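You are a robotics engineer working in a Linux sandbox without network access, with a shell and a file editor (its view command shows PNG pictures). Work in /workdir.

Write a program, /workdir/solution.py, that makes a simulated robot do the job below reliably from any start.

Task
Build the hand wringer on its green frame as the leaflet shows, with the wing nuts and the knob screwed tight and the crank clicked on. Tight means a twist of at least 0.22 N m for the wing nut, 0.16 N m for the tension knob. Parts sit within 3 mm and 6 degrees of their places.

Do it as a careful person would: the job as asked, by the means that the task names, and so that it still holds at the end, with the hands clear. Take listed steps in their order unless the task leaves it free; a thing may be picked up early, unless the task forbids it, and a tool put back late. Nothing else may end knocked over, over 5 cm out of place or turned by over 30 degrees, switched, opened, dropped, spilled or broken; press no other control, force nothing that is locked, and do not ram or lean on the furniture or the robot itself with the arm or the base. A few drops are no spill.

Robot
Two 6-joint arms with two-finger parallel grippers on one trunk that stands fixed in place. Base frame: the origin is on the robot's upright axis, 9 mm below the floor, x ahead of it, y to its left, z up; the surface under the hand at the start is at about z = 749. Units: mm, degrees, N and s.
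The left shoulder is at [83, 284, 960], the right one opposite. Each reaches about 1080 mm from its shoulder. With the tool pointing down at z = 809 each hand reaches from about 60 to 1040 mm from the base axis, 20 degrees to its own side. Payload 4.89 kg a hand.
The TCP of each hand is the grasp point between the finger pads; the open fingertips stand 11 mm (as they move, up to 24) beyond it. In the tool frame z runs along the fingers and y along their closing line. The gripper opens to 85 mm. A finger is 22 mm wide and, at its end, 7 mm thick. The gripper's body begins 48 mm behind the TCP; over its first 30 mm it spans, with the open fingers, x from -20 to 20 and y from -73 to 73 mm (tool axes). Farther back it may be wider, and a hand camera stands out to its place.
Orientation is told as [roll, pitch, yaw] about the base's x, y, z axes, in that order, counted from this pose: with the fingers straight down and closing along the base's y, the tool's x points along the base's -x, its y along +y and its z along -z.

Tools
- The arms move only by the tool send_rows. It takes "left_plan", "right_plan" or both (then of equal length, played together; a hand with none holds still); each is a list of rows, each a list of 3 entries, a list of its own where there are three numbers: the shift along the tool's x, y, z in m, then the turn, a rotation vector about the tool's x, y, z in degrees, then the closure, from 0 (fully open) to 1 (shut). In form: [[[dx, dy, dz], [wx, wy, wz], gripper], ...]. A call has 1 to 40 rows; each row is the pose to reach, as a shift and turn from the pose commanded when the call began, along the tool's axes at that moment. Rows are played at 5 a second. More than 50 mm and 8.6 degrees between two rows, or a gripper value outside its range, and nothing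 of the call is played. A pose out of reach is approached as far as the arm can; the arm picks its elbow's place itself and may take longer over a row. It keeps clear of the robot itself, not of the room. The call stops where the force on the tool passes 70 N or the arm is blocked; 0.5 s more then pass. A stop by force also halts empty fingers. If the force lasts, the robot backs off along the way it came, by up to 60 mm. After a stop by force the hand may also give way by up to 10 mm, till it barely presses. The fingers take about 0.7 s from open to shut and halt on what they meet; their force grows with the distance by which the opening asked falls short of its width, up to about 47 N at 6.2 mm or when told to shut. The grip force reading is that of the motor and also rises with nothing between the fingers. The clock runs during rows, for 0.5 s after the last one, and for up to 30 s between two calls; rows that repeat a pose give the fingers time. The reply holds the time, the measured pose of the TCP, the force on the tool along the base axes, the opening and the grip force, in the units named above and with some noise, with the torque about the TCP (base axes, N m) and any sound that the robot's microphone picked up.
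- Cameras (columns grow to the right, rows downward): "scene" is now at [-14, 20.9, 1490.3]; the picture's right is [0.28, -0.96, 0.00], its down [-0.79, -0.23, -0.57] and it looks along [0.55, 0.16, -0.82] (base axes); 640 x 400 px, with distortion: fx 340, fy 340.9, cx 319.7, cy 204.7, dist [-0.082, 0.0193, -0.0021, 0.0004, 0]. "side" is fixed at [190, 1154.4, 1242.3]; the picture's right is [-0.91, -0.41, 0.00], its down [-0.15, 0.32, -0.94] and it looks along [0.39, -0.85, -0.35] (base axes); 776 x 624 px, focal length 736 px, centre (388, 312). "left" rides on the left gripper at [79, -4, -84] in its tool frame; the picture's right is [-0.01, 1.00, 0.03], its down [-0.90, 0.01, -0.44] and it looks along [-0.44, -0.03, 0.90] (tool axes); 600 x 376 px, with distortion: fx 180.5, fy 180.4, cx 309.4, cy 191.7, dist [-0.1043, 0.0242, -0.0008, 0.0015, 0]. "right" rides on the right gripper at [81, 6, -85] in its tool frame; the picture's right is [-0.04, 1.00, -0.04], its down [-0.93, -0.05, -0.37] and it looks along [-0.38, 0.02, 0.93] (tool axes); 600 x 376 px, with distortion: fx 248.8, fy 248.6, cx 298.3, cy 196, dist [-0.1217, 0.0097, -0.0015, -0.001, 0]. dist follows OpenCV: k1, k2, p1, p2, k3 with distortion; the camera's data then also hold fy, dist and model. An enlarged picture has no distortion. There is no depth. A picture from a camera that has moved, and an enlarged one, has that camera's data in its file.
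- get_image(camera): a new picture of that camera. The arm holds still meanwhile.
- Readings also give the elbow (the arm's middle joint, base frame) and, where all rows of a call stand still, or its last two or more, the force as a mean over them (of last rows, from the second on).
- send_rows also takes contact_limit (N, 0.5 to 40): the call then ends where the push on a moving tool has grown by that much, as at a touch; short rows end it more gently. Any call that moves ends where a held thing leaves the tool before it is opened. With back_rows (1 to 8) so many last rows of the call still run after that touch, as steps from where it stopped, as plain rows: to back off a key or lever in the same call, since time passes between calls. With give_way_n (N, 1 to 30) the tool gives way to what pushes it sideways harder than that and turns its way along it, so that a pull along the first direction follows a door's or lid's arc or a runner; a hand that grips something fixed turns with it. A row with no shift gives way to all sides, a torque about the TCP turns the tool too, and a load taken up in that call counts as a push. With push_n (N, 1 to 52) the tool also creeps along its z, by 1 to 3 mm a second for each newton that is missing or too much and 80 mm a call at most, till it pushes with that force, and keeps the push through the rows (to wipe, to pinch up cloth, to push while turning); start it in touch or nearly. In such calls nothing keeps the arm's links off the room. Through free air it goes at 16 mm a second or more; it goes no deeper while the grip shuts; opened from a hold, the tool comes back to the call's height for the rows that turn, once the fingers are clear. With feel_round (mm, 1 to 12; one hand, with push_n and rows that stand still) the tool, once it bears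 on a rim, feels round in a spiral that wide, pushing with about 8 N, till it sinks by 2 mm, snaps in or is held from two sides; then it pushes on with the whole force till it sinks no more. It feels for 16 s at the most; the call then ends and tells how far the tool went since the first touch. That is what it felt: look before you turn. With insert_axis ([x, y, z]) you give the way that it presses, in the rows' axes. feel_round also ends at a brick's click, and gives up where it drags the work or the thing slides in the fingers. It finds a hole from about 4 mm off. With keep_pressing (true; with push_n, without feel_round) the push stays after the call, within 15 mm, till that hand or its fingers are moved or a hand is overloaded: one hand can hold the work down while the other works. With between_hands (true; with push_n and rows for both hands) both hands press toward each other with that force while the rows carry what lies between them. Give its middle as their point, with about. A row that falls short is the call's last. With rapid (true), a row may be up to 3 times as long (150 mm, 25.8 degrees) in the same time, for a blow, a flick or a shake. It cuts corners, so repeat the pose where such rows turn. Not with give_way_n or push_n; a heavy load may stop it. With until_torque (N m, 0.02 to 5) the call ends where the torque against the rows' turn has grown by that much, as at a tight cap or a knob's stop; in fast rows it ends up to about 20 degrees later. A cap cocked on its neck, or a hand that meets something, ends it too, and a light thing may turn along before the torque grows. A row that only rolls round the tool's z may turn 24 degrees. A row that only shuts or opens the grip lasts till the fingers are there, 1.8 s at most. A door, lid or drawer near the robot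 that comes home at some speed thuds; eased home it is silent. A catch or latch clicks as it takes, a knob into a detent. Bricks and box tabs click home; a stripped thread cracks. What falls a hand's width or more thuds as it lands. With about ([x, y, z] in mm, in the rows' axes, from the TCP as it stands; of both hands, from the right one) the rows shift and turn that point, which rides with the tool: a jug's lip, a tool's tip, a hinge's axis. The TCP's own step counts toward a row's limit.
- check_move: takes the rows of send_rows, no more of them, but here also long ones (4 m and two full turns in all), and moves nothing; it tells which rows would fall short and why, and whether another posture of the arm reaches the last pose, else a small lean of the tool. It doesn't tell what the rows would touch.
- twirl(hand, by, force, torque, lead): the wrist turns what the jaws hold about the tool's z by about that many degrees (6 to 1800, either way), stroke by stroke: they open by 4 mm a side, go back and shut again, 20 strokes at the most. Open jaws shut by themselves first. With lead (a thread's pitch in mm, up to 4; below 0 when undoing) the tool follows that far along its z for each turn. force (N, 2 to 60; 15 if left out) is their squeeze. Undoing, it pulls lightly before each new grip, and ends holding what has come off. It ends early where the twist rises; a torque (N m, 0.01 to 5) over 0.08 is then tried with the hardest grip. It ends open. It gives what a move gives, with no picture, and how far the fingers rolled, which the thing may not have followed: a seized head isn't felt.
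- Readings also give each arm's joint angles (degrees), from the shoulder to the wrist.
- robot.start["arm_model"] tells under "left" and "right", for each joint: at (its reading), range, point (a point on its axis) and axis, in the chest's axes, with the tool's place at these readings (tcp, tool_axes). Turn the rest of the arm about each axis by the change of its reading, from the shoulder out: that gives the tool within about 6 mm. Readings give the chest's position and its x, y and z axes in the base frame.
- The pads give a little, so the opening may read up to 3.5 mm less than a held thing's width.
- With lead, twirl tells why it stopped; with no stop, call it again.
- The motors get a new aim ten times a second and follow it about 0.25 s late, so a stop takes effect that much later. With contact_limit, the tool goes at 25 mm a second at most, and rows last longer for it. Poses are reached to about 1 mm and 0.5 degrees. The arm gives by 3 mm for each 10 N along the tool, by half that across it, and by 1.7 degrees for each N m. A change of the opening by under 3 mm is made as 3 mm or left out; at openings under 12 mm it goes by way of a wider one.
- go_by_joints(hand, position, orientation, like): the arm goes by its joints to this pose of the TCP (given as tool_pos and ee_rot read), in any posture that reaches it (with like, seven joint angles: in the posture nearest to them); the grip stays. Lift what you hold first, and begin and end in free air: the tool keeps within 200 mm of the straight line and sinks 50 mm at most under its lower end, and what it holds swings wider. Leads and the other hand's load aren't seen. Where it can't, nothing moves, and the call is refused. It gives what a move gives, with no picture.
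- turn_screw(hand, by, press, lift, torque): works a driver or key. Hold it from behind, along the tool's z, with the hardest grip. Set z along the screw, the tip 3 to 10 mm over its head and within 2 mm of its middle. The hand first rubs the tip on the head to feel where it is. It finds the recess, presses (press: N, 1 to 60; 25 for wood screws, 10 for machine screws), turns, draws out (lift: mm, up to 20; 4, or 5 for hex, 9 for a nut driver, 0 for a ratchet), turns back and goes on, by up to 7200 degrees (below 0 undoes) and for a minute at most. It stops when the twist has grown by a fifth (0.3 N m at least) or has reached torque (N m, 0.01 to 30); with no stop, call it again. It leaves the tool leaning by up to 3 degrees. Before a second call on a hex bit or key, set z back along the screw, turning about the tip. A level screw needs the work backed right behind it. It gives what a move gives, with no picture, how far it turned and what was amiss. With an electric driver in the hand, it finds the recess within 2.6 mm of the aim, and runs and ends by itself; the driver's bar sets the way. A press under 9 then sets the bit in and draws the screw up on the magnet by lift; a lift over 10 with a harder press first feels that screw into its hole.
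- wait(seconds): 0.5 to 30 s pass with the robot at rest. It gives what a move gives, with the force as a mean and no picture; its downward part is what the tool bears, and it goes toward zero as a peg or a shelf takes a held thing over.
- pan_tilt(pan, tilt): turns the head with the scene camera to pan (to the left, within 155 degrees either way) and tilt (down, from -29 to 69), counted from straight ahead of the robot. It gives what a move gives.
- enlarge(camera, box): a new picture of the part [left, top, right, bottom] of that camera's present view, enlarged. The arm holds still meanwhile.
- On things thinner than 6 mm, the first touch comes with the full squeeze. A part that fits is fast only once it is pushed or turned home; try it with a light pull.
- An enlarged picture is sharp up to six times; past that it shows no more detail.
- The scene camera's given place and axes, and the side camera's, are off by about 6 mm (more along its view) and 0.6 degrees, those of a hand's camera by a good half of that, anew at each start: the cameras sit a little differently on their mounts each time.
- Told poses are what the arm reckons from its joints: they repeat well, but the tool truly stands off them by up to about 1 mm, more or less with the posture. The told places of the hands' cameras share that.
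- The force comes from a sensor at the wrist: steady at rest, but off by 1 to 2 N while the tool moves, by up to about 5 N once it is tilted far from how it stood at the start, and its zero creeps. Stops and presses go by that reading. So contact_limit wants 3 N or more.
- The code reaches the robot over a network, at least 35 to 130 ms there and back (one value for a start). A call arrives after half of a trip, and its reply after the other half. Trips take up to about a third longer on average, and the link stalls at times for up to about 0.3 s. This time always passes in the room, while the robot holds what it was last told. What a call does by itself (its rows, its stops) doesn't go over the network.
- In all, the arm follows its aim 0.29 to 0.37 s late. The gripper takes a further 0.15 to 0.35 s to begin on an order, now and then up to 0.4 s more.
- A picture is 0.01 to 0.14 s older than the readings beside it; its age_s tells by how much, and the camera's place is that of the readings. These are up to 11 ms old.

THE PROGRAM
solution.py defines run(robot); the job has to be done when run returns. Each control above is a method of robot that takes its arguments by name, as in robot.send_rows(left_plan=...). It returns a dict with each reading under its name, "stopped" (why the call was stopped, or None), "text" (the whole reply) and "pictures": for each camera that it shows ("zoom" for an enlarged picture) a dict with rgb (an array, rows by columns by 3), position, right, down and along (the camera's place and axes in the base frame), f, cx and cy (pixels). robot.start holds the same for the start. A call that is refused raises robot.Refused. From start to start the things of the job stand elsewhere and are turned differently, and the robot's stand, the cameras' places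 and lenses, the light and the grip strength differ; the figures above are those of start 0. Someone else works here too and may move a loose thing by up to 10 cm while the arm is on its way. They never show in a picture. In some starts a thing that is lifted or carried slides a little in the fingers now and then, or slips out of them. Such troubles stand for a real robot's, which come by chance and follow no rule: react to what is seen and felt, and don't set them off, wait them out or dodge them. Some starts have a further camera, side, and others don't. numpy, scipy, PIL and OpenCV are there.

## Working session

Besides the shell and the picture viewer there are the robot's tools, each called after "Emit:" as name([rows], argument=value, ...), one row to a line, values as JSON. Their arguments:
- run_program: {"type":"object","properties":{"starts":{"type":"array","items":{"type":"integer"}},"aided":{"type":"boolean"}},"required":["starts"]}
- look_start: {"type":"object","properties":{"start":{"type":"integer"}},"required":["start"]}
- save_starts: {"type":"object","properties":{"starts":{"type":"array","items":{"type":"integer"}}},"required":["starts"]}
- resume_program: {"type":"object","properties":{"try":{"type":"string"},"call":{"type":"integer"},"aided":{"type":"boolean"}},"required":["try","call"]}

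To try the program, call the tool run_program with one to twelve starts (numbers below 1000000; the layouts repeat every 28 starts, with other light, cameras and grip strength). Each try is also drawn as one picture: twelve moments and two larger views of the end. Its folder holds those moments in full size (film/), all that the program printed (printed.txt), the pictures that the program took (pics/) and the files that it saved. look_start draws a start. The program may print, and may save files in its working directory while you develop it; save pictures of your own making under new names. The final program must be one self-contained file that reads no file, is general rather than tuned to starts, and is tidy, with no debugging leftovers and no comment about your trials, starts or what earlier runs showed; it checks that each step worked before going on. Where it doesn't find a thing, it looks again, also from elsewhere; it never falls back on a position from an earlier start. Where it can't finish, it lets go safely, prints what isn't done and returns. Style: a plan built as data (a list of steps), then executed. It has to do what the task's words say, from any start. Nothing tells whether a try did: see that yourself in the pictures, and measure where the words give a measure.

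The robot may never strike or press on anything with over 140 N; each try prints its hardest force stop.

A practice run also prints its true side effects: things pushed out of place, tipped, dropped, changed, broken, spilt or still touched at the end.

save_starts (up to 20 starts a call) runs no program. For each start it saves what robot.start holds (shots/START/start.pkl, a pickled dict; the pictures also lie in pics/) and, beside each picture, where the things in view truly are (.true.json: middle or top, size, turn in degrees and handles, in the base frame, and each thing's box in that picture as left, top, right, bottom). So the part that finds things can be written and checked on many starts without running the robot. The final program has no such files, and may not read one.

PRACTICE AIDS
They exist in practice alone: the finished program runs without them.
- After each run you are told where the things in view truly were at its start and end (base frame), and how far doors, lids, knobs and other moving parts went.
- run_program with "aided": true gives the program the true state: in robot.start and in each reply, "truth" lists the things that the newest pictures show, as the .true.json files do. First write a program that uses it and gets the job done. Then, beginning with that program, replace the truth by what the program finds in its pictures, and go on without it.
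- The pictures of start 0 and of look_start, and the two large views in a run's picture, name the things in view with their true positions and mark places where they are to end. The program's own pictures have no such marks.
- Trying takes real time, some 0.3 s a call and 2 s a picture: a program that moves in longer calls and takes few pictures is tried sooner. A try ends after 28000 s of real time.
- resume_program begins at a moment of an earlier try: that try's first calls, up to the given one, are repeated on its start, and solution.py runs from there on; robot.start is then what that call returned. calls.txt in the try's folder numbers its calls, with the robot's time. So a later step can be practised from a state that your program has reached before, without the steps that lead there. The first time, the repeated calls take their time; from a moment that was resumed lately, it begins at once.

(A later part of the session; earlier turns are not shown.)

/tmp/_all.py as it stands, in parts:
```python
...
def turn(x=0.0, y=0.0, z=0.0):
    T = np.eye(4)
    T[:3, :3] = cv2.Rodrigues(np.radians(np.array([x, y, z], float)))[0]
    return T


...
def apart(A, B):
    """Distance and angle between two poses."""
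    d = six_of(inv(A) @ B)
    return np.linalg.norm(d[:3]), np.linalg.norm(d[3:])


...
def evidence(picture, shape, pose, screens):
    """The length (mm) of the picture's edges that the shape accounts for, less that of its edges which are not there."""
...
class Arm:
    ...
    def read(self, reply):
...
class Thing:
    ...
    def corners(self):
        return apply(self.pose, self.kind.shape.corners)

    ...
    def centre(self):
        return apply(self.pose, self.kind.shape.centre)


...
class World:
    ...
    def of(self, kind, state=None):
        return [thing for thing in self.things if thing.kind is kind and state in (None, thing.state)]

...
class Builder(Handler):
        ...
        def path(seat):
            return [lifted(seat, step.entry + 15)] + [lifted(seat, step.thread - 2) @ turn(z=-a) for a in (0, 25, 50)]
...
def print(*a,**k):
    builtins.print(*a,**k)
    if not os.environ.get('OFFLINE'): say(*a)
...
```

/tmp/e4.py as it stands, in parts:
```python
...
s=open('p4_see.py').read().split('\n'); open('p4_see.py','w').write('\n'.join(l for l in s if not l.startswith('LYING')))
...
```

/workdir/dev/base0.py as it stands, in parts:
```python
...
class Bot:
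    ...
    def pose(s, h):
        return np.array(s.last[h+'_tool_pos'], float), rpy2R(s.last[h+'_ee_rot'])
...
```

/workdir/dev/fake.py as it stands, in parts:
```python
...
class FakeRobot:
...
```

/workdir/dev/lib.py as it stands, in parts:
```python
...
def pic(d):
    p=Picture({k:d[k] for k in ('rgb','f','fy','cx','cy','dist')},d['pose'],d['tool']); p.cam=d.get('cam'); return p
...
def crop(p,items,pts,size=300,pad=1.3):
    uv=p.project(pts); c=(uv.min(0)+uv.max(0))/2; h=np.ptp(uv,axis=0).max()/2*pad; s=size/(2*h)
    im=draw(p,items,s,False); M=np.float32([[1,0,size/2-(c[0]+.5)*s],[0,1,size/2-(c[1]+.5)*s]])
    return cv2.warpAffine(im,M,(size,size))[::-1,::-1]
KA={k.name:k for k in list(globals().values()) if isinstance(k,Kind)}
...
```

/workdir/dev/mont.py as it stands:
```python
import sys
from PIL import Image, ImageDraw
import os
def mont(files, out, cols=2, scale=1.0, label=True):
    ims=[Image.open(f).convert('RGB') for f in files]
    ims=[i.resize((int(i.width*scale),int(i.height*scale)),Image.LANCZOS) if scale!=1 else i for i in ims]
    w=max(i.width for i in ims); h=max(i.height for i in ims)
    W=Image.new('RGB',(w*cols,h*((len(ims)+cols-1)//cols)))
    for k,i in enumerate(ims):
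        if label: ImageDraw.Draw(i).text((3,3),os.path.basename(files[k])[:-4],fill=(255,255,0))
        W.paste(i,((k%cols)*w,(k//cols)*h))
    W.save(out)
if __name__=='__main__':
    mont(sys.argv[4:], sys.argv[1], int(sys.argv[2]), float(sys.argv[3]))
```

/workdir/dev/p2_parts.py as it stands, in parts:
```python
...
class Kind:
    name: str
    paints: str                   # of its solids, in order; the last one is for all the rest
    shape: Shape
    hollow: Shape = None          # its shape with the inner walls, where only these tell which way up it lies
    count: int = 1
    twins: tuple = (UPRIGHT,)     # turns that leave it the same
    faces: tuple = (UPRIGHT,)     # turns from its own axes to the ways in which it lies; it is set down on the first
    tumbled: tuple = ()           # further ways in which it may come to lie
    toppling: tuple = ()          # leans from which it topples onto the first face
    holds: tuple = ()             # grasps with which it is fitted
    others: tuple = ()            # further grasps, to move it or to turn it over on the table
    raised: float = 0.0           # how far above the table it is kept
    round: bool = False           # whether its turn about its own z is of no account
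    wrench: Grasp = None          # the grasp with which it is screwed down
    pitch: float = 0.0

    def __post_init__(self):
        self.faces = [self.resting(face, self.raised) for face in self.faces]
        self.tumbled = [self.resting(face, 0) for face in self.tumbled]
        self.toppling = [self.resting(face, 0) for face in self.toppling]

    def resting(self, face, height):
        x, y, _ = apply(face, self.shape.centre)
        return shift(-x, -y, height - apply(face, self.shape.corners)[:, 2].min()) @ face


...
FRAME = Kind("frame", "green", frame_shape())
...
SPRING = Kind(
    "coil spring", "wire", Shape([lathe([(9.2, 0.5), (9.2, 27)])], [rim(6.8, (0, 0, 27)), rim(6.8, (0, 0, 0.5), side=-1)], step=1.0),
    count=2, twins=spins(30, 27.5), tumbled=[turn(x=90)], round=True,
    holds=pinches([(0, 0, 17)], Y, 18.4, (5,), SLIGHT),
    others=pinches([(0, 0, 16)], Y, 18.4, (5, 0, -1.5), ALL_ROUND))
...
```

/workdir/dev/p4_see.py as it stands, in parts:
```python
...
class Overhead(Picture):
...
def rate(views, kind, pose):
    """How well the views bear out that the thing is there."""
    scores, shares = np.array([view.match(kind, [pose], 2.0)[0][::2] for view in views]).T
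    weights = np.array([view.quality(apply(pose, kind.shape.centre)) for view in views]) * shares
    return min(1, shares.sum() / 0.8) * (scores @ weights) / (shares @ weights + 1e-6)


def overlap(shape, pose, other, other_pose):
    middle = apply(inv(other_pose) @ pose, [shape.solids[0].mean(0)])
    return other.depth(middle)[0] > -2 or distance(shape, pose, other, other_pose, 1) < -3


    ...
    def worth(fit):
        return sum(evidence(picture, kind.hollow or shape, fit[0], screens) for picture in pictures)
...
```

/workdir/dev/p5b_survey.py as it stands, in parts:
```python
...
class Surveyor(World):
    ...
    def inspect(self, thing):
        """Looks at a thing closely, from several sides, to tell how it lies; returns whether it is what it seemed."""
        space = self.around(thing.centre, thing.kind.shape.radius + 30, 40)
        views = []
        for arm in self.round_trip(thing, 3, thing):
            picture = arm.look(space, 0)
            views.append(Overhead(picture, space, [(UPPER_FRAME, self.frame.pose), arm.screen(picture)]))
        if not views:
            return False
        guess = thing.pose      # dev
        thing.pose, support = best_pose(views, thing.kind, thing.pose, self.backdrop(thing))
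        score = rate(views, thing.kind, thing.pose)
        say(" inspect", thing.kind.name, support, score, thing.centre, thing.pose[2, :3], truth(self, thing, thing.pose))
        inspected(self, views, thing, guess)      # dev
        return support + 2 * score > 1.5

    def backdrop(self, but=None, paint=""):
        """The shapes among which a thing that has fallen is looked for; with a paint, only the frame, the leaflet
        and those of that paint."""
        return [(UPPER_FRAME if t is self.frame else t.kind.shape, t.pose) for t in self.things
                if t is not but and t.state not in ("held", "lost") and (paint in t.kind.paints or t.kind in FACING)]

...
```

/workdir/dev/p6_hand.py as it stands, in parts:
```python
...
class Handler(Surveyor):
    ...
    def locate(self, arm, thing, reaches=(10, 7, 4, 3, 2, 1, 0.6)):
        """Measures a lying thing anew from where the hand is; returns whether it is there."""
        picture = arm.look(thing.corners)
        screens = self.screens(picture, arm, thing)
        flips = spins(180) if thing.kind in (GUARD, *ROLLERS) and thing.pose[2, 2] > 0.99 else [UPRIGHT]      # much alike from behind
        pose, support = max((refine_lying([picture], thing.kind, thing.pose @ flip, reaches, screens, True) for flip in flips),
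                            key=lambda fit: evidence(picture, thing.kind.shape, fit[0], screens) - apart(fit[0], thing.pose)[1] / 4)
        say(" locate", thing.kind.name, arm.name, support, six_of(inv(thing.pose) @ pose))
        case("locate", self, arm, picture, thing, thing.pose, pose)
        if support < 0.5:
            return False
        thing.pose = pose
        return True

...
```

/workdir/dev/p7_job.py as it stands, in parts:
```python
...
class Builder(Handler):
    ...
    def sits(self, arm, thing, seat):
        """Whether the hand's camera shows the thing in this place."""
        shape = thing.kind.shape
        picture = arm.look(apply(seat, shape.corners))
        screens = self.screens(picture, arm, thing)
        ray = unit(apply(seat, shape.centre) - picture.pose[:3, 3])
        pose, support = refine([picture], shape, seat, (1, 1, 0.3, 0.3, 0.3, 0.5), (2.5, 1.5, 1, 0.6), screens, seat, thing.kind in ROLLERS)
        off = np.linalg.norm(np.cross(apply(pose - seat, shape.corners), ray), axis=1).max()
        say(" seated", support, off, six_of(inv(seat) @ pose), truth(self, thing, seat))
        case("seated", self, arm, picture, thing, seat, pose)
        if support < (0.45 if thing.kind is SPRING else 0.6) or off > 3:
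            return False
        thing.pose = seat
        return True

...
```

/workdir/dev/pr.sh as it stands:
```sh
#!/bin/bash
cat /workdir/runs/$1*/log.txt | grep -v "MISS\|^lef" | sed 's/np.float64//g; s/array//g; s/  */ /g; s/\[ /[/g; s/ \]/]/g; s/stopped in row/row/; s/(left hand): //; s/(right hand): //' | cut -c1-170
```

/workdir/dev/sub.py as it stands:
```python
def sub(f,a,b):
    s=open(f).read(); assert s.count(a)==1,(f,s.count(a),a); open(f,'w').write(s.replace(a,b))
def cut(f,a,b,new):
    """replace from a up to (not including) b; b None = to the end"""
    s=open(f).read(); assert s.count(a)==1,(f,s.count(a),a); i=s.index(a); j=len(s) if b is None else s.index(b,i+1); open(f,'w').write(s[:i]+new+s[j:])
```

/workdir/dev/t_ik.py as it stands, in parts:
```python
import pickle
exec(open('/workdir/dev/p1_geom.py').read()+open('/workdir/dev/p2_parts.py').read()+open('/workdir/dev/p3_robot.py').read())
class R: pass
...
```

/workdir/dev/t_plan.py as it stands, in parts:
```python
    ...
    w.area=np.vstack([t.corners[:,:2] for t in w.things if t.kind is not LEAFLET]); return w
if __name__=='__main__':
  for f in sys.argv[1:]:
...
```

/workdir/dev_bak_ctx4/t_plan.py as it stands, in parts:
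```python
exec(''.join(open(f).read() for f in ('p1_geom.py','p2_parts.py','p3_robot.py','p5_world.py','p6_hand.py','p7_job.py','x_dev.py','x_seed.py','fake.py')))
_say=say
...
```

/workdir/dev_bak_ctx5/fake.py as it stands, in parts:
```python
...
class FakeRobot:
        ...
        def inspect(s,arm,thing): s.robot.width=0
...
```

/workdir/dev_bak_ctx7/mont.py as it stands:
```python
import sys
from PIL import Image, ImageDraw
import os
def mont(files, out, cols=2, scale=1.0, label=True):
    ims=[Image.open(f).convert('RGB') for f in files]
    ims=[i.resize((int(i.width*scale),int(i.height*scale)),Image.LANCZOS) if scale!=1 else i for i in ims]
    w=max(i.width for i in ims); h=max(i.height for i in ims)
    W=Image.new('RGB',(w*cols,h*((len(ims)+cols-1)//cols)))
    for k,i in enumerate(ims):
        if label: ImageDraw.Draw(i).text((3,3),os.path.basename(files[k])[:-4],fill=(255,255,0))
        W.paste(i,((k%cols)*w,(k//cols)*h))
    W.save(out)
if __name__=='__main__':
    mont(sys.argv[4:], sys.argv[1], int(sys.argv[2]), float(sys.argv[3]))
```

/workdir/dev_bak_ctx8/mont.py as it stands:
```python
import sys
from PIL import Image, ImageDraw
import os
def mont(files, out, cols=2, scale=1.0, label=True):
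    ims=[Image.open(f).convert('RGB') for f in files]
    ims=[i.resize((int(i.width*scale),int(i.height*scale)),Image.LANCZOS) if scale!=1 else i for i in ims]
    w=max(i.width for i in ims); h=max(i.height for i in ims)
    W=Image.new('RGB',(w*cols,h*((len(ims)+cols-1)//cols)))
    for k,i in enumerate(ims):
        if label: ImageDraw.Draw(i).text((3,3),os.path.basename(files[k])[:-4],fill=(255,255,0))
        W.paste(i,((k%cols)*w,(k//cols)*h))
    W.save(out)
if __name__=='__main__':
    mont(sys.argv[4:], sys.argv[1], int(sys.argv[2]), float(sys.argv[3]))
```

```bash
cd /workdir/dev; sed -n '/^def rate(/,$p' p4_see.py; python3 mont.py /tmp/a.jpg 2 0.85 $(ls ../runs/035_start217/d*inspect_coil* | sed -n '2p;4p;5p;6p;7p;8p') $(ls ../runs/035_start233/d*inspect_gear* | sed -n '1p;3p')
```

```text
def rate(views, kind, pose):
    """How well the views bear out that the thing is there."""
    scores, shares = np.array([view.match(kind, [pose], 2.0)[0][::2] for view in views]).T
    weights = np.array([view.quality(apply(pose, kind.shape.centre)) for view in views]) * shares
    return min(1, shares.sum() / 0.8) * (scores @ weights) / (shares @ weights + 1e-6)


def overlap(shape, pose, other, other_pose):
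    middle = apply(inv(other_pose) @ pose, [shape.solids[0].mean(0)])
    return other.depth(middle)[0] > -2 or distance(shape, pose, other, other_pose, 1) < -3


def sightings(views, kind, faces, screens, most):
    """Poses, with their scores, in which the views may show a thing of this kind."""
    blots = [(strength * view.quality(spot) ** 0.5, spot, view) for view in views for strength, spot in view.blots(kind, most)]
    shape, found, tried = kind.shape, [], []
    near = min(shape.radius, 60)
    for _, spot, view in sorted(blots, key=lambda blot: -blot[0]):
        if len(tried) >= 2 * most or sum(np.linalg.norm(spot - other) < near for other in tried) >= 2 \
                or any(score > 0.65 and shape.depth(apply(inv(pose), [spot]))[0] > -8 for score, pose in found):
            continue
        tried.append(spot)
        matches = sorted(view.match(kind, lying(kind, faces, spot[:2], view.level), 0.7 * shape.radius + 8), key=lambda m: -m[0])
        best, first, _ = matches[0]
        rivals = [pose for score, pose, _ in matches if score > max(best - 0.06, 0.3)
                  and all(apart(pose, first @ twin)[1] > 50 for twin in kind.twins)]
        middle = apply(first, shape.centre)
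        showing = [v for v in views if v is not view and v.source.inside(v.source.project(middle), -near * v.source.scale(middle))[0]]
        showing = [view] + sorted(showing, key=lambda v: -v.quality(middle))[:4]
        reach = 2 * max(view.grain, shape.radius / 45)
        for pose in [first] + rivals[:1]:
            pose, _ = refine_lying([v.source for v in showing], kind, pose, (reach + 2, reach, 2), screens)
            found.append((rate(showing, kind, pose), pose))
    return found


def search(views, wanted, known, leasts):
    """Looks for the wanted kinds (one entry a thing) among the known shapes; returns the kinds and poses found."""
    wanted, known, found = list(wanted), list(known), []
    for least in leasts:
        rated = [(*seen, kind) for kind in dict.fromkeys(wanted)
                 for seen in sightings(views, kind, kind.faces, known, wanted.count(kind) + 1 + (least < 0.5) + 3 * (kind is FRAME))]
        for score, pose, kind in sorted(rated, key=lambda r: -r[0]):
            if score > least - 0.06 * (kind in (GREY, WHITE)) and kind in wanted and not any(overlap(kind.shape, pose, *other) for other in known):
                wanted.remove(kind)
                known.append((kind.shape, pose))
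                found.append((kind, pose, score))
                for view in views:
                    view.cover(kind.shape, pose)
    return found


def best_pose(views, kind, guess, screens):
    """How the thing lies, on whichever face or propped up, by close views from several sides; and that fit's support."""
    shape, pictures = kind.shape, [view.source for view in views]
    middle = apply(guess, shape.centre)
    steepest = max(views, key=lambda view: view.quality(middle))
    starts = [guess]
    for face in kind.faces + kind.tumbled:
        matches = sorted(steepest.match(kind, lying(kind, [face], middle[:2], steepest.level), 25), key=lambda m: -m[0])
        for _ in range(2):
            starts += [pose for _, pose, _ in matches[:1]]
            matches = [m for m in matches if all(apart(m[1], starts[-1] @ twin)[1] > 50 for twin in kind.twins)]

    def worth(fit):
        return sum(evidence(picture, kind.hollow or shape, fit[0], screens) for picture in pictures)
    flat = sorted((refine_lying(pictures, kind, start, (5, 3, 2, 1, 0.6), screens) for start in starts), key=worth)
    ray = (steepest.pose[:3, 3] - middle) / (steepest.pose[2, 3] - middle[2])
    propped = max((refine(pictures, shape, shift(*ray * height) @ pose, (6, 6, 6, 12, 12, 12), (8, 5, 4, 3, 2, 1, 0.6), screens)
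                   for pose, _ in flat[-4:] for height in (2, 10)), key=worth)
    say("  best pose", [(round(worth(f)), round(f[1], 2), f[0][2, :3].round(1).tolist()) for f in flat[-4:] + [propped]])      # dev
    return propped if worth(propped) > worth(flat[-1]) + 0.25 * abs(worth(flat[-1])) else flat[-1]
```

View /tmp/a.jpg

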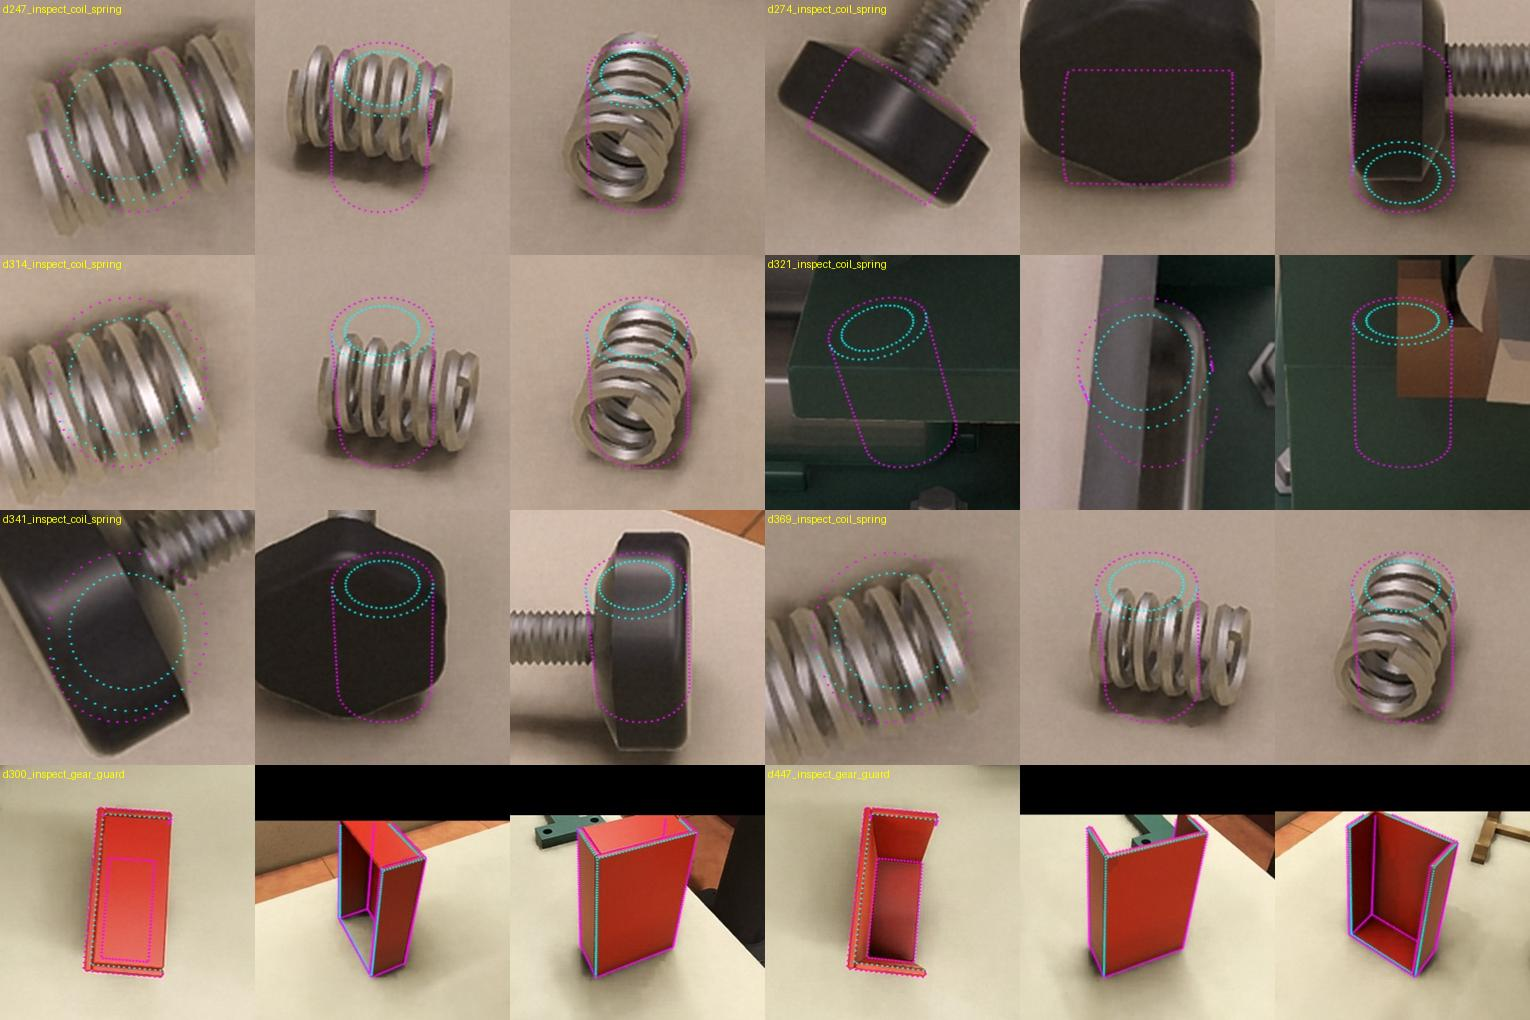

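```bash
cd /workdir/dev; sed -n '1,/^def refine_lying/p' p4_see.py | sed -n '/^def paint_maps/,/^class Overhead/p;/^class Overhead/,/^def lying/p' | head -130
```

```text
class Overhead(Picture):
    """A picture redrawn as if its camera looked straight down, with maps (in percent) of the paints and of the edges' directions."""

    def __init__(self, picture, space, screens):
        eye, size = picture.pose[:3, 3], np.array([picture.width, picture.height])
        self.source, self.level, self.low, self.high = picture, space[:, 2].min(), space[:, :2].min(0), space[:, :2].max(0)
        seen = picture.on_level(box((0, 0.5, 1), (0, 0.5, 1), (0,))[:, :2] * size, self.level)
        self.grain = max(0.6, 1 / picture.scale(seen[4]))
        cast = eye + (space - eye) * (eye[2] - self.level) / np.maximum(eye[2] - space[:, 2:], 20)
        low = np.maximum(cast.min(0), seen.min(0))
        high = np.maximum(np.minimum(cast.max(0), seen.max(0)), low + 30)
        xs, ys = np.arange(low[0], high[0], self.grain), np.arange(high[1], low[1], -self.grain)
        ground = np.stack(np.broadcast_arrays(xs, ys[:, None], self.level), -1, dtype=np.float32)
        uv = np.array([picture.project(row) for row in ground], np.float32)
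        super().__init__({"rgb": sample(picture.rgb, uv), "f": (eye[2] - self.level) / self.grain,
                          "cx": (eye[0] - low[0]) / self.grain, "cy": (high[1] - eye[1]) / self.grain}, shift(*eye) @ turn(x=180))
        self.open = picture.inside(uv, 2).astype(np.uint8)
        for shape, pose in screens:
            self.cover(shape, pose)
        colours = tones(cv2.GaussianBlur(self.rgb, (0, 0), 0.7))
        plain = colours[(self.open > 0) & self.within(ground) & (np.abs(colours[..., 1:] - 0.1) < 0.22).all(-1)]
        colours -= np.median(plain, axis=0) if len(plain) else 0
        like = {paint: likeness(colours, paint) for paint in PAINTS}
        rivals = 4 * like["table"] + 0.3 * np.max(list(like.values()), axis=0) + 0.01
        self.maps = {paint: like[paint] / (0.7 * like[paint] + rivals) for paint in PAINTS}
        self.top = table_top((self.open > 0) & self.within(ground) & (like["table"] > 0.07), round(12 / self.grain))
        gx, gy = (cv2.Sobel(self.smooth, cv2.CV_32F, *order, scale=1 / 8) for order in ((1, 0), (0, 1)))
        energy = (gx * gx + gy * gy).sum(-1) + 30
        self.maps["straight"] = cv2.GaussianBlur((gx * gx - gy * gy).sum(-1) / energy, (0, 0), 1)
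        self.maps["slanted"] = cv2.GaussianBlur((2 * gx * gy).sum(-1) / energy, (0, 0), 1)
        neutral = np.exp(-0.5 * (((colours[..., 1:] + 0.05) / 0.15) ** 2).sum(-1))
        self.maps["wire"] = np.maximum(self.maps["steel"], np.maximum(self.maps["black"], (1 - 30 / energy) * neutral))
        self.maps["print"] = np.clip(4 * cv2.blur(1 - 30 / energy, (round(50 / self.grain),) * 2) - 0.6, 0, 1)
        self.maps, self.smooth = {name: np.round(100 * values).astype(np.int8) for name, values in self.maps.items()}, None

    def within(self, points):
        return ((points[..., :2] >= self.low) & (points[..., :2] <= self.high)).all(-1)

    def quality(self, point):
        """How well the point shows: steep and close views are the best."""
        ray = point - self.pose[:3, 3]
        return unit(ray)[2] ** 4 * min(self.source.f[0] / np.linalg.norm(ray), 2.0)

    def outlines(self, shape, pose, origin=0, step=1):
        below = [s for s in (apply(pose, solid) for solid in shape.solids) if s[:, 2].max() < self.pose[2, 3] - 5]
        return [cv2.convexHull(((self.project(s) - origin) / step * 16).astype(np.int32)) for s in below]

    def cover(self, shape, pose):
        """Leaves out what this shape takes up."""
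        taken = np.zeros(self.open.shape, np.uint8)
        for outline in self.outlines(shape, pose):
            cv2.fillConvexPoly(taken, outline, 1, shift=4)
        self.open[cv2.dilate(taken, None, iterations=math.ceil(1.5 / self.grain)) > 0] = 0

    def blots(self, kind, most):
        """The places that look most like the kind's paint, with their strengths."""
        radius = min(kind.shape.radius, 1.5 * np.median(kind.shape.high - kind.shape.low)) / self.grain
        paint = self.maps[kind.paints.split()[0]] * np.float32(0.01) * self.open * (1 if kind in FACING else self.top)
        blur = [cv2.blur(cv2.blur(paint, (n, n)), (n, n)) for n in (2 * round(k * radius) + 1 for k in (0.35, 1.2))]
        strength, found = blur[0] - 0.7 * blur[1], []
        while len(found) < most and strength.max() > 0.06:
            _, best, _, uv = cv2.minMaxLoc(strength)
            cv2.circle(strength, uv, round(radius), 0, -1)
            spot = self.on_level(uv, self.level + apply(kind.faces[0], kind.shape.centre)[2])[0]
            if self.within(spot):
                found.append((best, spot))
        return found

    def stencils(self, kind, pose, origin, step, size):
        """What the maps should hold where the thing has this pose."""
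        paints = kind.paints.split()
        layers = {name: np.zeros((size, size), np.float32) for name in paints + ["open", "straight", "slanted"]}
        for k, outline in enumerate(self.outlines(kind.shape, pose, origin, step)):
            for name in (paints[min(k, len(paints) - 1)], "open"):
                cv2.fillConvexPoly(layers[name], outline, 1, shift=4)
        body = layers["open"]
        ring = cv2.dilate(body, None, iterations=1 + math.ceil(4 / (step * self.grain))) - cv2.dilate(body, None)
        area = sum(layers[name].sum() for name in set(paints)) + 1e-6
        for name in set(paints):
            layers[name] = (layers[name] - 0.7 * ring * layers[name].sum() / (ring.sum() + 1e-6)) / area
        body /= body.sum() + 1e-6
        index, outline = kind.shape.edges_seen(apply(inv(pose), self.pose[:3, 3]), 250)
        points = kind.shape.points[index]
        uv = self.project(apply(pose, points))
        along = self.project(apply(pose, points + kind.shape.along[index])) - uv
        weight = np.linalg.norm(along, axis=1) * kind.shape.weight[index] * np.where(outline, 1, 0.5)
        angle = 2 * np.arctan2(along[:, 1], along[:, 0])
        u, v = np.clip(np.round((uv - origin) / step).astype(int), 0, size - 1).T
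        np.add.at(layers["straight"], (v, u), -np.cos(angle) * weight / weight.sum())
        np.add.at(layers["slanted"], (v, u), -np.sin(angle) * weight / weight.sum())
        return layers

    def match(self, kind, poses, reach):
        """Slides the thing up to reach over the table from each of the poses, which share their middle. Returns,
        for each, the best score (up to 1), the pose with it and the share of the thing that is in view."""
        step = max(1, round(min(kind.shape.radius / 45, reach / 10) / self.grain))
        uv = self.project(np.vstack([apply(pose, box(*zip(kind.shape.low, kind.shape.high))) for pose in poses]))
        slack = math.ceil(reach / self.grain / step)
        size = math.ceil((np.ptp(uv, axis=0).max() + 12 / self.grain) / step) + 4
        corner = np.round((uv.min(0) + uv.max(0) - size * step) / 2)
        across = size + 2 * slack

        def window(image):
            return cv2.warpAffine(image, np.c_[np.eye(2), slack * step - corner], (across * step,) * 2, flags=cv2.INTER_NEAREST)
        windows, shown, found = {}, window(self.open).astype(np.float32), []
        for pose in poses:
            layers = self.stencils(kind, pose, corner + (step - 1) / 2, step, size)
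            for name in layers.keys() - windows.keys():
                windows[name] = cv2.resize(shown if name == "open" else window(self.maps[name]) * shown / 100,
                                           (across, across), interpolation=cv2.INTER_AREA)
            total = sum(cv2.matchTemplate(windows[name], layer, cv2.TM_CCORR) for name, layer in layers.items() if name != "open")
            _, score, _, (u, v) = cv2.minMaxLoc(total)
            share = (windows["open"][v:v + size, u:u + size] * layers["open"]).sum()
            mm = step / self.scale(apply(pose, kind.shape.centre))
            found.append((score / 2, shift((u - slack) * mm, (slack - v) * mm) @ pose, share))
        return found


def lying(kind, faces, spot, level):
```

```bash
cd /workdir/dev; cat > t_insp.py <<'E'
# re-run best_pose on saved inspections: python3 t_insp.py KINDS RUNS...   (pictures of the changed ones -> /tmp/a.jpg)
exec(open('lib.py').read()); exec(open('fake.py').read())
def insp(run):
    if not os.path.exists(run+'/inspect.pkl'): return
    f=open(run+'/inspect.pkl','rb')
    while True:
        try: yield pickle.load(f)
        except EOFError: return
def setup(c):
    w=Builder(FakeRobot(0)); w.things=[Thing(KA[a],T,s) for a,T,s in c['things']]; w.frame=w.of(FRAME)[0]
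    t=Thing(KA[c['kind']],c['guess']); w.things.append(t); a=w.arms[0]
    def trip(*x):
        for p in c['pics']: a.look=lambda *x: pic(p); yield a
    w.round_trip=trip; w.robot._truth=c['truth']; return w,t
if __name__=='__main__':
    V=os.environ.get('V'); ims=[]; _s=say
    def inspected(w,views,t,g): pass
    def say(*a):
        if a[0]==' inspect': global last; last=a
        elif V: _s(*[str(x).replace('np.float64','') for x in a])
    for R in sys.argv[2:]:
        seen=[]
        for c in insp(R):
            if not any(q in c['kind'] for q in sys.argv[1].split(',')): continue
            w,t=setup(c); key=(c['kind'],*(t.centre[:2]/25).round())
            if seen.count(key)>=2: continue
            seen.append(key); ok=w.inspect(t); old=Thing(t.kind,c['after'])
            ch=min(apart(t.pose@tw,c['after'])[1] for tw in t.kind.twins)>25
            _s(R[-3:],c['n'],c['kind'],bool(ok),last[2],last[3],t.pose[2,:3].round(1),last[-1],'CHANGED'*int(ch))
            if ch and ok: ims.append(np.hstack([crop(pic(p),[(t.kind.shape,t.pose)],t.corners,170,1.4) for p in (c['pics']*3)[:3]]))
    if ims:
        ims=ims[:12]; ims+=[ims[0]*0]*(-len(ims)%3); Image.fromarray(np.vstack([np.hstack(ims[i:i+3]) for i in range(0,len(ims),3)])).save('/tmp/a.jpg',quality=88)
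E
sed -i 's/(round(worth(f)), round(f\[1\], 2), f/(round(worth(f)), round(f[1], 2), round(rate(views, kind, f[0]), 2), f/' p4_see.py; V=1 python3 t_insp.py spring,guard ../runs/035_start217 ../runs/035_start233 | cut -c1-230 | grep -B1 "TRUE\[ *-\?[0-9]\.[0-9]* *-\?[0-9]\."
```

```text
  best pose [(109, (0.28), (0.26), [-0.0, 1.0, 0.0]), (140, (0.36), (0.3), [0.0, 0.0, 1.0]), (253, (0.6), (0.43), [-0.0, 1.0, 0.0]), (255, (0.6), (0.43), [-0.0, 1.0, 0.0]), (336, (0.5), (0.33), [-0.0, -0.0, 1.0])]
217 247 coil spring False 0.5 0.33 [-0. -0.  1.] TRUE[-0.3 -1.7  5.4] 
--
  best pose [(112, (0.38), (0.28), [0.0, 1.0, -0.0]), (226, (0.57), (0.44), [0.0, 1.0, 0.0]), (244, (0.42), (0.43), [0.0, 1.0, 0.0]), (288, (0.32), (0.34), [-0.0, 0.0, 1.0]), (317, (0.44), (0.34), [-0.0, -0.1, 1.0])]
217 314 coil spring False 0.32 0.34 [-0.  0.  1.] TRUE[-1.6  2.9 -2.2] 
--
  best pose [(28, (0.28), (0.33), [-0.0, 1.0, 0.0]), (144, (0.29), (0.34), [0.0, 1.0, 0.0]), (400, (0.79), (0.64), [0.0, -0.0, 1.0]), (405, (0.79), (0.64), [0.0, -0.0, 1.0]), (392, (0.71), (0.64), [0.0, 0.0, 1.0])]
233 184 coil spring True 0.79 0.64 [ 0. -0.  1.] TRUE[0.5 0.4 1.6] 
  best pose [(382, (0.61), (0.83), [-0.0, 0.0, 1.0]), (596, (0.87), (0.86), [0.0, -0.0, 1.0]), (603, (0.86), (0.86), [-0.0, -0.0, 1.0]), (605, (0.66), (0.62), [-0.0, -0.0, -1.0]), (607, (0.66), (0.62), [-0.0, -0.0, -1.0])]
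233 300 gear guard True 0.66 0.62 [-0. -0. -1.] TRUE[0.1 0.2 0.5] 
  best pose [(387, (0.66), (0.84), [-0.0, 0.0, 1.0]), (597, (0.89), (0.87), [0.0, -0.0, 1.0]), (597, (0.89), (0.87), [0.0, -0.0, 1.0]), (632, (0.69), (0.63), [-0.0, -0.0, -1.0]), (629, (0.68), (0.63), [-0.0, -0.0, -1.0])]
233 323 gear guard True 0.69 0.63 [-0. -0. -1.] TRUE[-0.2  0.2  0.3] 
  best pose [(386, (0.53), (0.52), [0.0, 0.0, -1.0]), (473, (0.77), (0.67), [0.0, 0.0, 1.0]), (477, (0.76), (0.67), [0.0, -0.0, 1.0]), (871, (0.86), (0.79), [-0.0, -0.0, -1.0]), (867, (0.86), (0.79), [-0.0, -0.0, -1.0])]
233 447 gear guard True 0.86 0.79 [-0. -0. -1.] TRUE[ 0.5 -0.2  0.2] 
```

```bash
cd /workdir/dev; PYTHONPATH=. python3 - <<'E'
from sub import *
sub('p4_see.py','''        return sum(evidence(picture, kind.hollow or shape, fit[0], screens) for picture in pictures)
''','''        edges = sum(evidence(picture, kind.hollow or shape, fit[0], screens) for picture in pictures)
        return max(edges, 1) * fit[1] * rate(views, kind, fit[0]) ** 2
''')
sub('p4_see.py','worth(propped) > worth(flat[-1]) + 0.25 * abs(worth(flat[-1])) else','worth(propped) > 1.4 * worth(flat[-1]) else')
sub('p5b_survey.py','thing.kind.shape.radius + 30, 40)','thing.kind.shape.radius + 30, max(40, np.ptp(thing.corners[:, 2])))')
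sub('p5b_survey.py','''        return support + 2 * score > 1.5
''','''        clashes = any(overlap(thing.kind.shape, thing.pose, *other) for other in self.backdrop(thing))
        return support + 2 * score + thing.kind.ragged > (1.9 if clashes else 1.5)
''')
sub('p2_parts.py','''    wrench: Grasp = None ''','''    ragged: float = 0.0           # the share of its outline that shows no edge
    wrench: Grasp = None ''')
sub('p2_parts.py','tumbled=[turn(x=90)], round=True,','tumbled=[turn(x=90)], round=True, ragged=0.15,')
sub('p7_job.py','support < (0.45 if thing.kind is SPRING else 0.6) or','support < 0.6 - thing.kind.ragged or')
sub('p6_hand.py','''        if support < 0.5:
            return False
        thing.pose = pose''','''        if support < 0.5 - thing.kind.ragged:
            return False
        thing.pose = pose''')
E
cat > feeds.py <<'E'
import sys,glob,re
kind=sys.argv[1]
for R in sorted(r for n in sys.argv[2:] for r in glob.glob(f'/workdir/runs/{n}_*')):
    try: L=open(R+'/log.txt').read().split('\n')
    except: continue
    on=False; out=[]
    for l in L:
        if l.startswith('== '): on=kind in l; out+=['==']*on
        elif l.startswith('DONE'): on=False
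        if not on: continue
        v=[[float(x) for x in b.replace(',',' ').split()] for b in re.findall(r'\[([-\d. ]+)\]',l)]
        if l.startswith(' feed'): out.append('(%.1f %.1f h%.1f)'%tuple(v[0][:3]))
        elif l.startswith(' seated'): out.append('S%s[%.1f %.1f]'%(l.split()[1],*v[0][:2]))
        elif l.startswith('Fitting'): out.append('<'+l[-20:]+'>')
    if out: print(R[-12:].replace('start',''),' '.join(out)[:260])
E
python3 feeds.py guard 030 031 034 035; python3 t_insp.py "" ../runs/034_* ../runs/035_* > /tmp/o1.txt; grep -c . /tmp/o1.txt; grep "CHANGED" /tmp/o1.txt | grep True | cut -c1-120; echo; grep False /tmp/o1.txt | grep "TRUE\[ *-\?[0-9]\.[0-9]* *-\?[0-9]\." | cut -c1-120
```

```text
/030_31 == (0.1 -0.2 h8.9) (1.4 0.7 h7.0) (-0.8 -2.4 h-1.9) S0.97[1.4 -0.8]
/030_33 == (-0.0 0.2 h9.8) (1.4 0.2 h10.0) (0.1 0.0 h7.2) <go in as it is held.> <ed from the fingers.> <ed from the fingers.> <ed from the fingers.> <e on the gear guard.> == (0.1 -0.2 h0.7) S0.99[-0.1 1.0]
/030_37 == (0.2 0.2 h-0.3) S0.98[0.3 -1.0]
031_200 == <ed from the fingers.> == (-0.1 -0.4 h9.9) (-0.4 0.3 h8.2) (-0.4 -1.6 h7.3) (-0.0 1.9 h10.2) (-0.7 -1.6 h6.2) (0.3 0.2 h8.2) (-0.5 0.3 h5.8) (0.2 -0.8 h10.1) (-0.6 0.9 h8.7) (0.2 6.1 h10.0) (-0.5 -4.1 h9.1) <go in as it is held.> == (-0.2 0.6 h0.2) S0.95[0.
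031_201 == (0.2 0.1 h-0.5) S0.98[-0.2 -0.8]
031_203 == (-0.1 -0.1 h-0.2) S1.0[-0.1 -0.7]
031_204 == (0.1 -0.5 h-0.7) S0.97[-0.7 -0.8]
031_207 == (0.1 -0.2 h9.0) (0.6 2.2 h-0.5) S1.0[-0.8 -0.8]
031_208 == (0.2 0.3 h-1.1) S0.99[0.5 -0.6]
034_209 == (0.1 0.4 h-0.3) S1.0[0.1 -0.4]
034_210 == (0.2 -0.6 h0.0) S0.89[-0.5 -0.3]
034_211 == (-0.0 -0.1 h-0.7) S1.0[0.7 -0.5]
034_212 == (-0.2 0.2 h-1.0) S0.8[0.5 -0.2]
034_213 == (-0.9 0.5 h12.0) (-0.4 1.4 h13.0) (1.6 -1.2 h10.5) (-0.3 2.1 h12.9) (0.2 -1.5 h12.5) (2.2 -1.1 h9.2) (-1.3 0.3 h12.4) (-0.3 -0.0 h12.2) (-0.2 0.5 h12.2) (0.7 4.2 h12.7) (-0.4 -4.2 h12.4) <go in as it is held.> == (0.0 0.1 h12.3) (1.4 -0.1 h10.7) (-0.6 -1.0 
034_214 == (0.0 0.1 h-0.8) S1.0[-0.4 -0.7]
034_215 == (0.5 0.2 h99.1) (0.2 0.6 h100.4) (0.1 -0.5 h100.6) (-0.4 2.1 h100.2) (-0.0 -1.4 h100.2) (1.7 -0.6 h100.2) (-1.7 -0.1 h100.2) (-0.1 -0.3 h100.4) (-0.3 0.5 h100.3) (0.0 3.9 h100.1) <go in as it is held.> == (0.6 0.9 h99.2) (-0.8 1.4 h99.0) (0.1 -1.3 h99.7) (-
034_216 == (-0.6 -0.0 h-0.1) S0.96[-0.2 -0.3]
035_217 == (0.3 0.0 h-0.3) S0.98[-0.1 -0.3]
035_218 == (0.5 -0.4 h9.3) (-0.3 -1.2 h-0.0) S1.0[-0.4 -0.4]
035_219 == (0.1 -0.1 h9.7) (-0.4 -0.8 h10.1) (-0.1 -0.3 h0.5) S1.0[0.4 -0.0]
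035_220 == (0.7 -0.9 h9.6) (0.0 -0.9 h9.4) (-0.1 3.2 h6.8) (0.3 -0.7 h0.6) S0.88[0.5 0.1]
035_221 == (0.1 -0.3 h-0.2) S0.96[-0.4 -1.0]
035_222 == (-0.1 -0.2 h-0.6) S1.0[0.5 -0.5]
035_223 == (0.8 0.1 h-0.8) S1.0[-0.2 -0.5]
035_233 == (0.3 -0.2 h9.2) (-0.0 -1.6 h9.2) (-0.1 0.9 h9.1) (-0.9 0.5 h6.6) <go in as it is held.> <e on the gear guard.> == (-0.1 -0.2 h99.2) (0.4 -1.7 h99.6) (0.2 1.4 h99.1) (-1.5 -0.0 h99.9) (1.5 -0.4 h99.1) (-0.2 0.0 h99.9) (-0.2 0.6 h99.2) (1.4 1.1 h99.5) (0.2 2.
203
217 247 coil spring True 0.6 0.43 [-0.  1.  0.] TRUE[ 0.3 -0.1  0.5] CHANGED
217 314 coil spring True 0.57 0.44 [0. 1. 0.] TRUE[0.5 0.1 0.6] CHANGED
233 300 gear guard True 0.87 0.85 [ 0. -0.  1.] TRUE[0.1 0.1 0.4] CHANGED
233 323 gear guard True 0.89 0.86 [ 0. -0.  1.] TRUE[-0.2  0.1  0.2] CHANGED

209 311 dark bearing block False 0.27 0.24 [-0.  1. -0.] TRUE[ -6.8  -2.9 151.5] 
219 297 white roller False 0.61 0.11 [0.2 0.  1. ] TRUE[-7.3  8.  79.3] 
219 644 coil spring False 0.49 0.41 [0. 1. 0.] TRUE[-4.3 -2.5  3.4] 
219 655 coil spring False 0.44 0.41 [-0.  1. -0.] TRUE[-0.4 -0.1  1.5] Traceback (most recent call last):
  File "/workdir/dev/t_insp.py", line 27, in <module>
    seen.append(key); ok=w.inspect(t); old=Thing(t.kind,c['after'])
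                         ~~~~~~~~~^^^
  File "/tmp/_all.py", line 1482, in inspect
    thing.pose, support = best_pose(views, thing.kind, thing.pose, self.backdrop(thing))
                          ~~~~~~~~~^^^^^^^^^^^^^^^^^^^^^^^^^^^^^^^^^^^^^^^^^^^^^^^^^^^^^
  File "/tmp/_all.py", line 1078, in best_pose
    flat = sorted((refine_lying(pictures, kind, start, (5, 3, 2, 1, 0.6), screens) for start in starts), key=worth)
  File "/tmp/_all.py", line 1077, in worth
    return max(edges, 1) * fit[1] * rate(views, kind, fit[0]) ** 2
                                    ~~~~^^^^^^^^^^^^^^^^^^^^^
  File "/tmp/_all.py", line 1013, in rate
    scores, shares = np.array([view.match(kind, [pose], 2.0)[0][::2] for view in views]).T
                               ~~~~~~~~~~^^^^^^^^^^^^^^^^^^^
  File "/tmp/_all.py", line 979, in match
    windows, shown, found = {}, window(self.open).astype(np.float32), []
                                ~~~~~~~~~~~~~~~~~~~~~~~~^^^^^^^^^^^^
numpy._core._exceptions._ArrayMemoryError: Unable to allocate 13.7 GiB for an array with shape (60578, 60578) and data type float32
```

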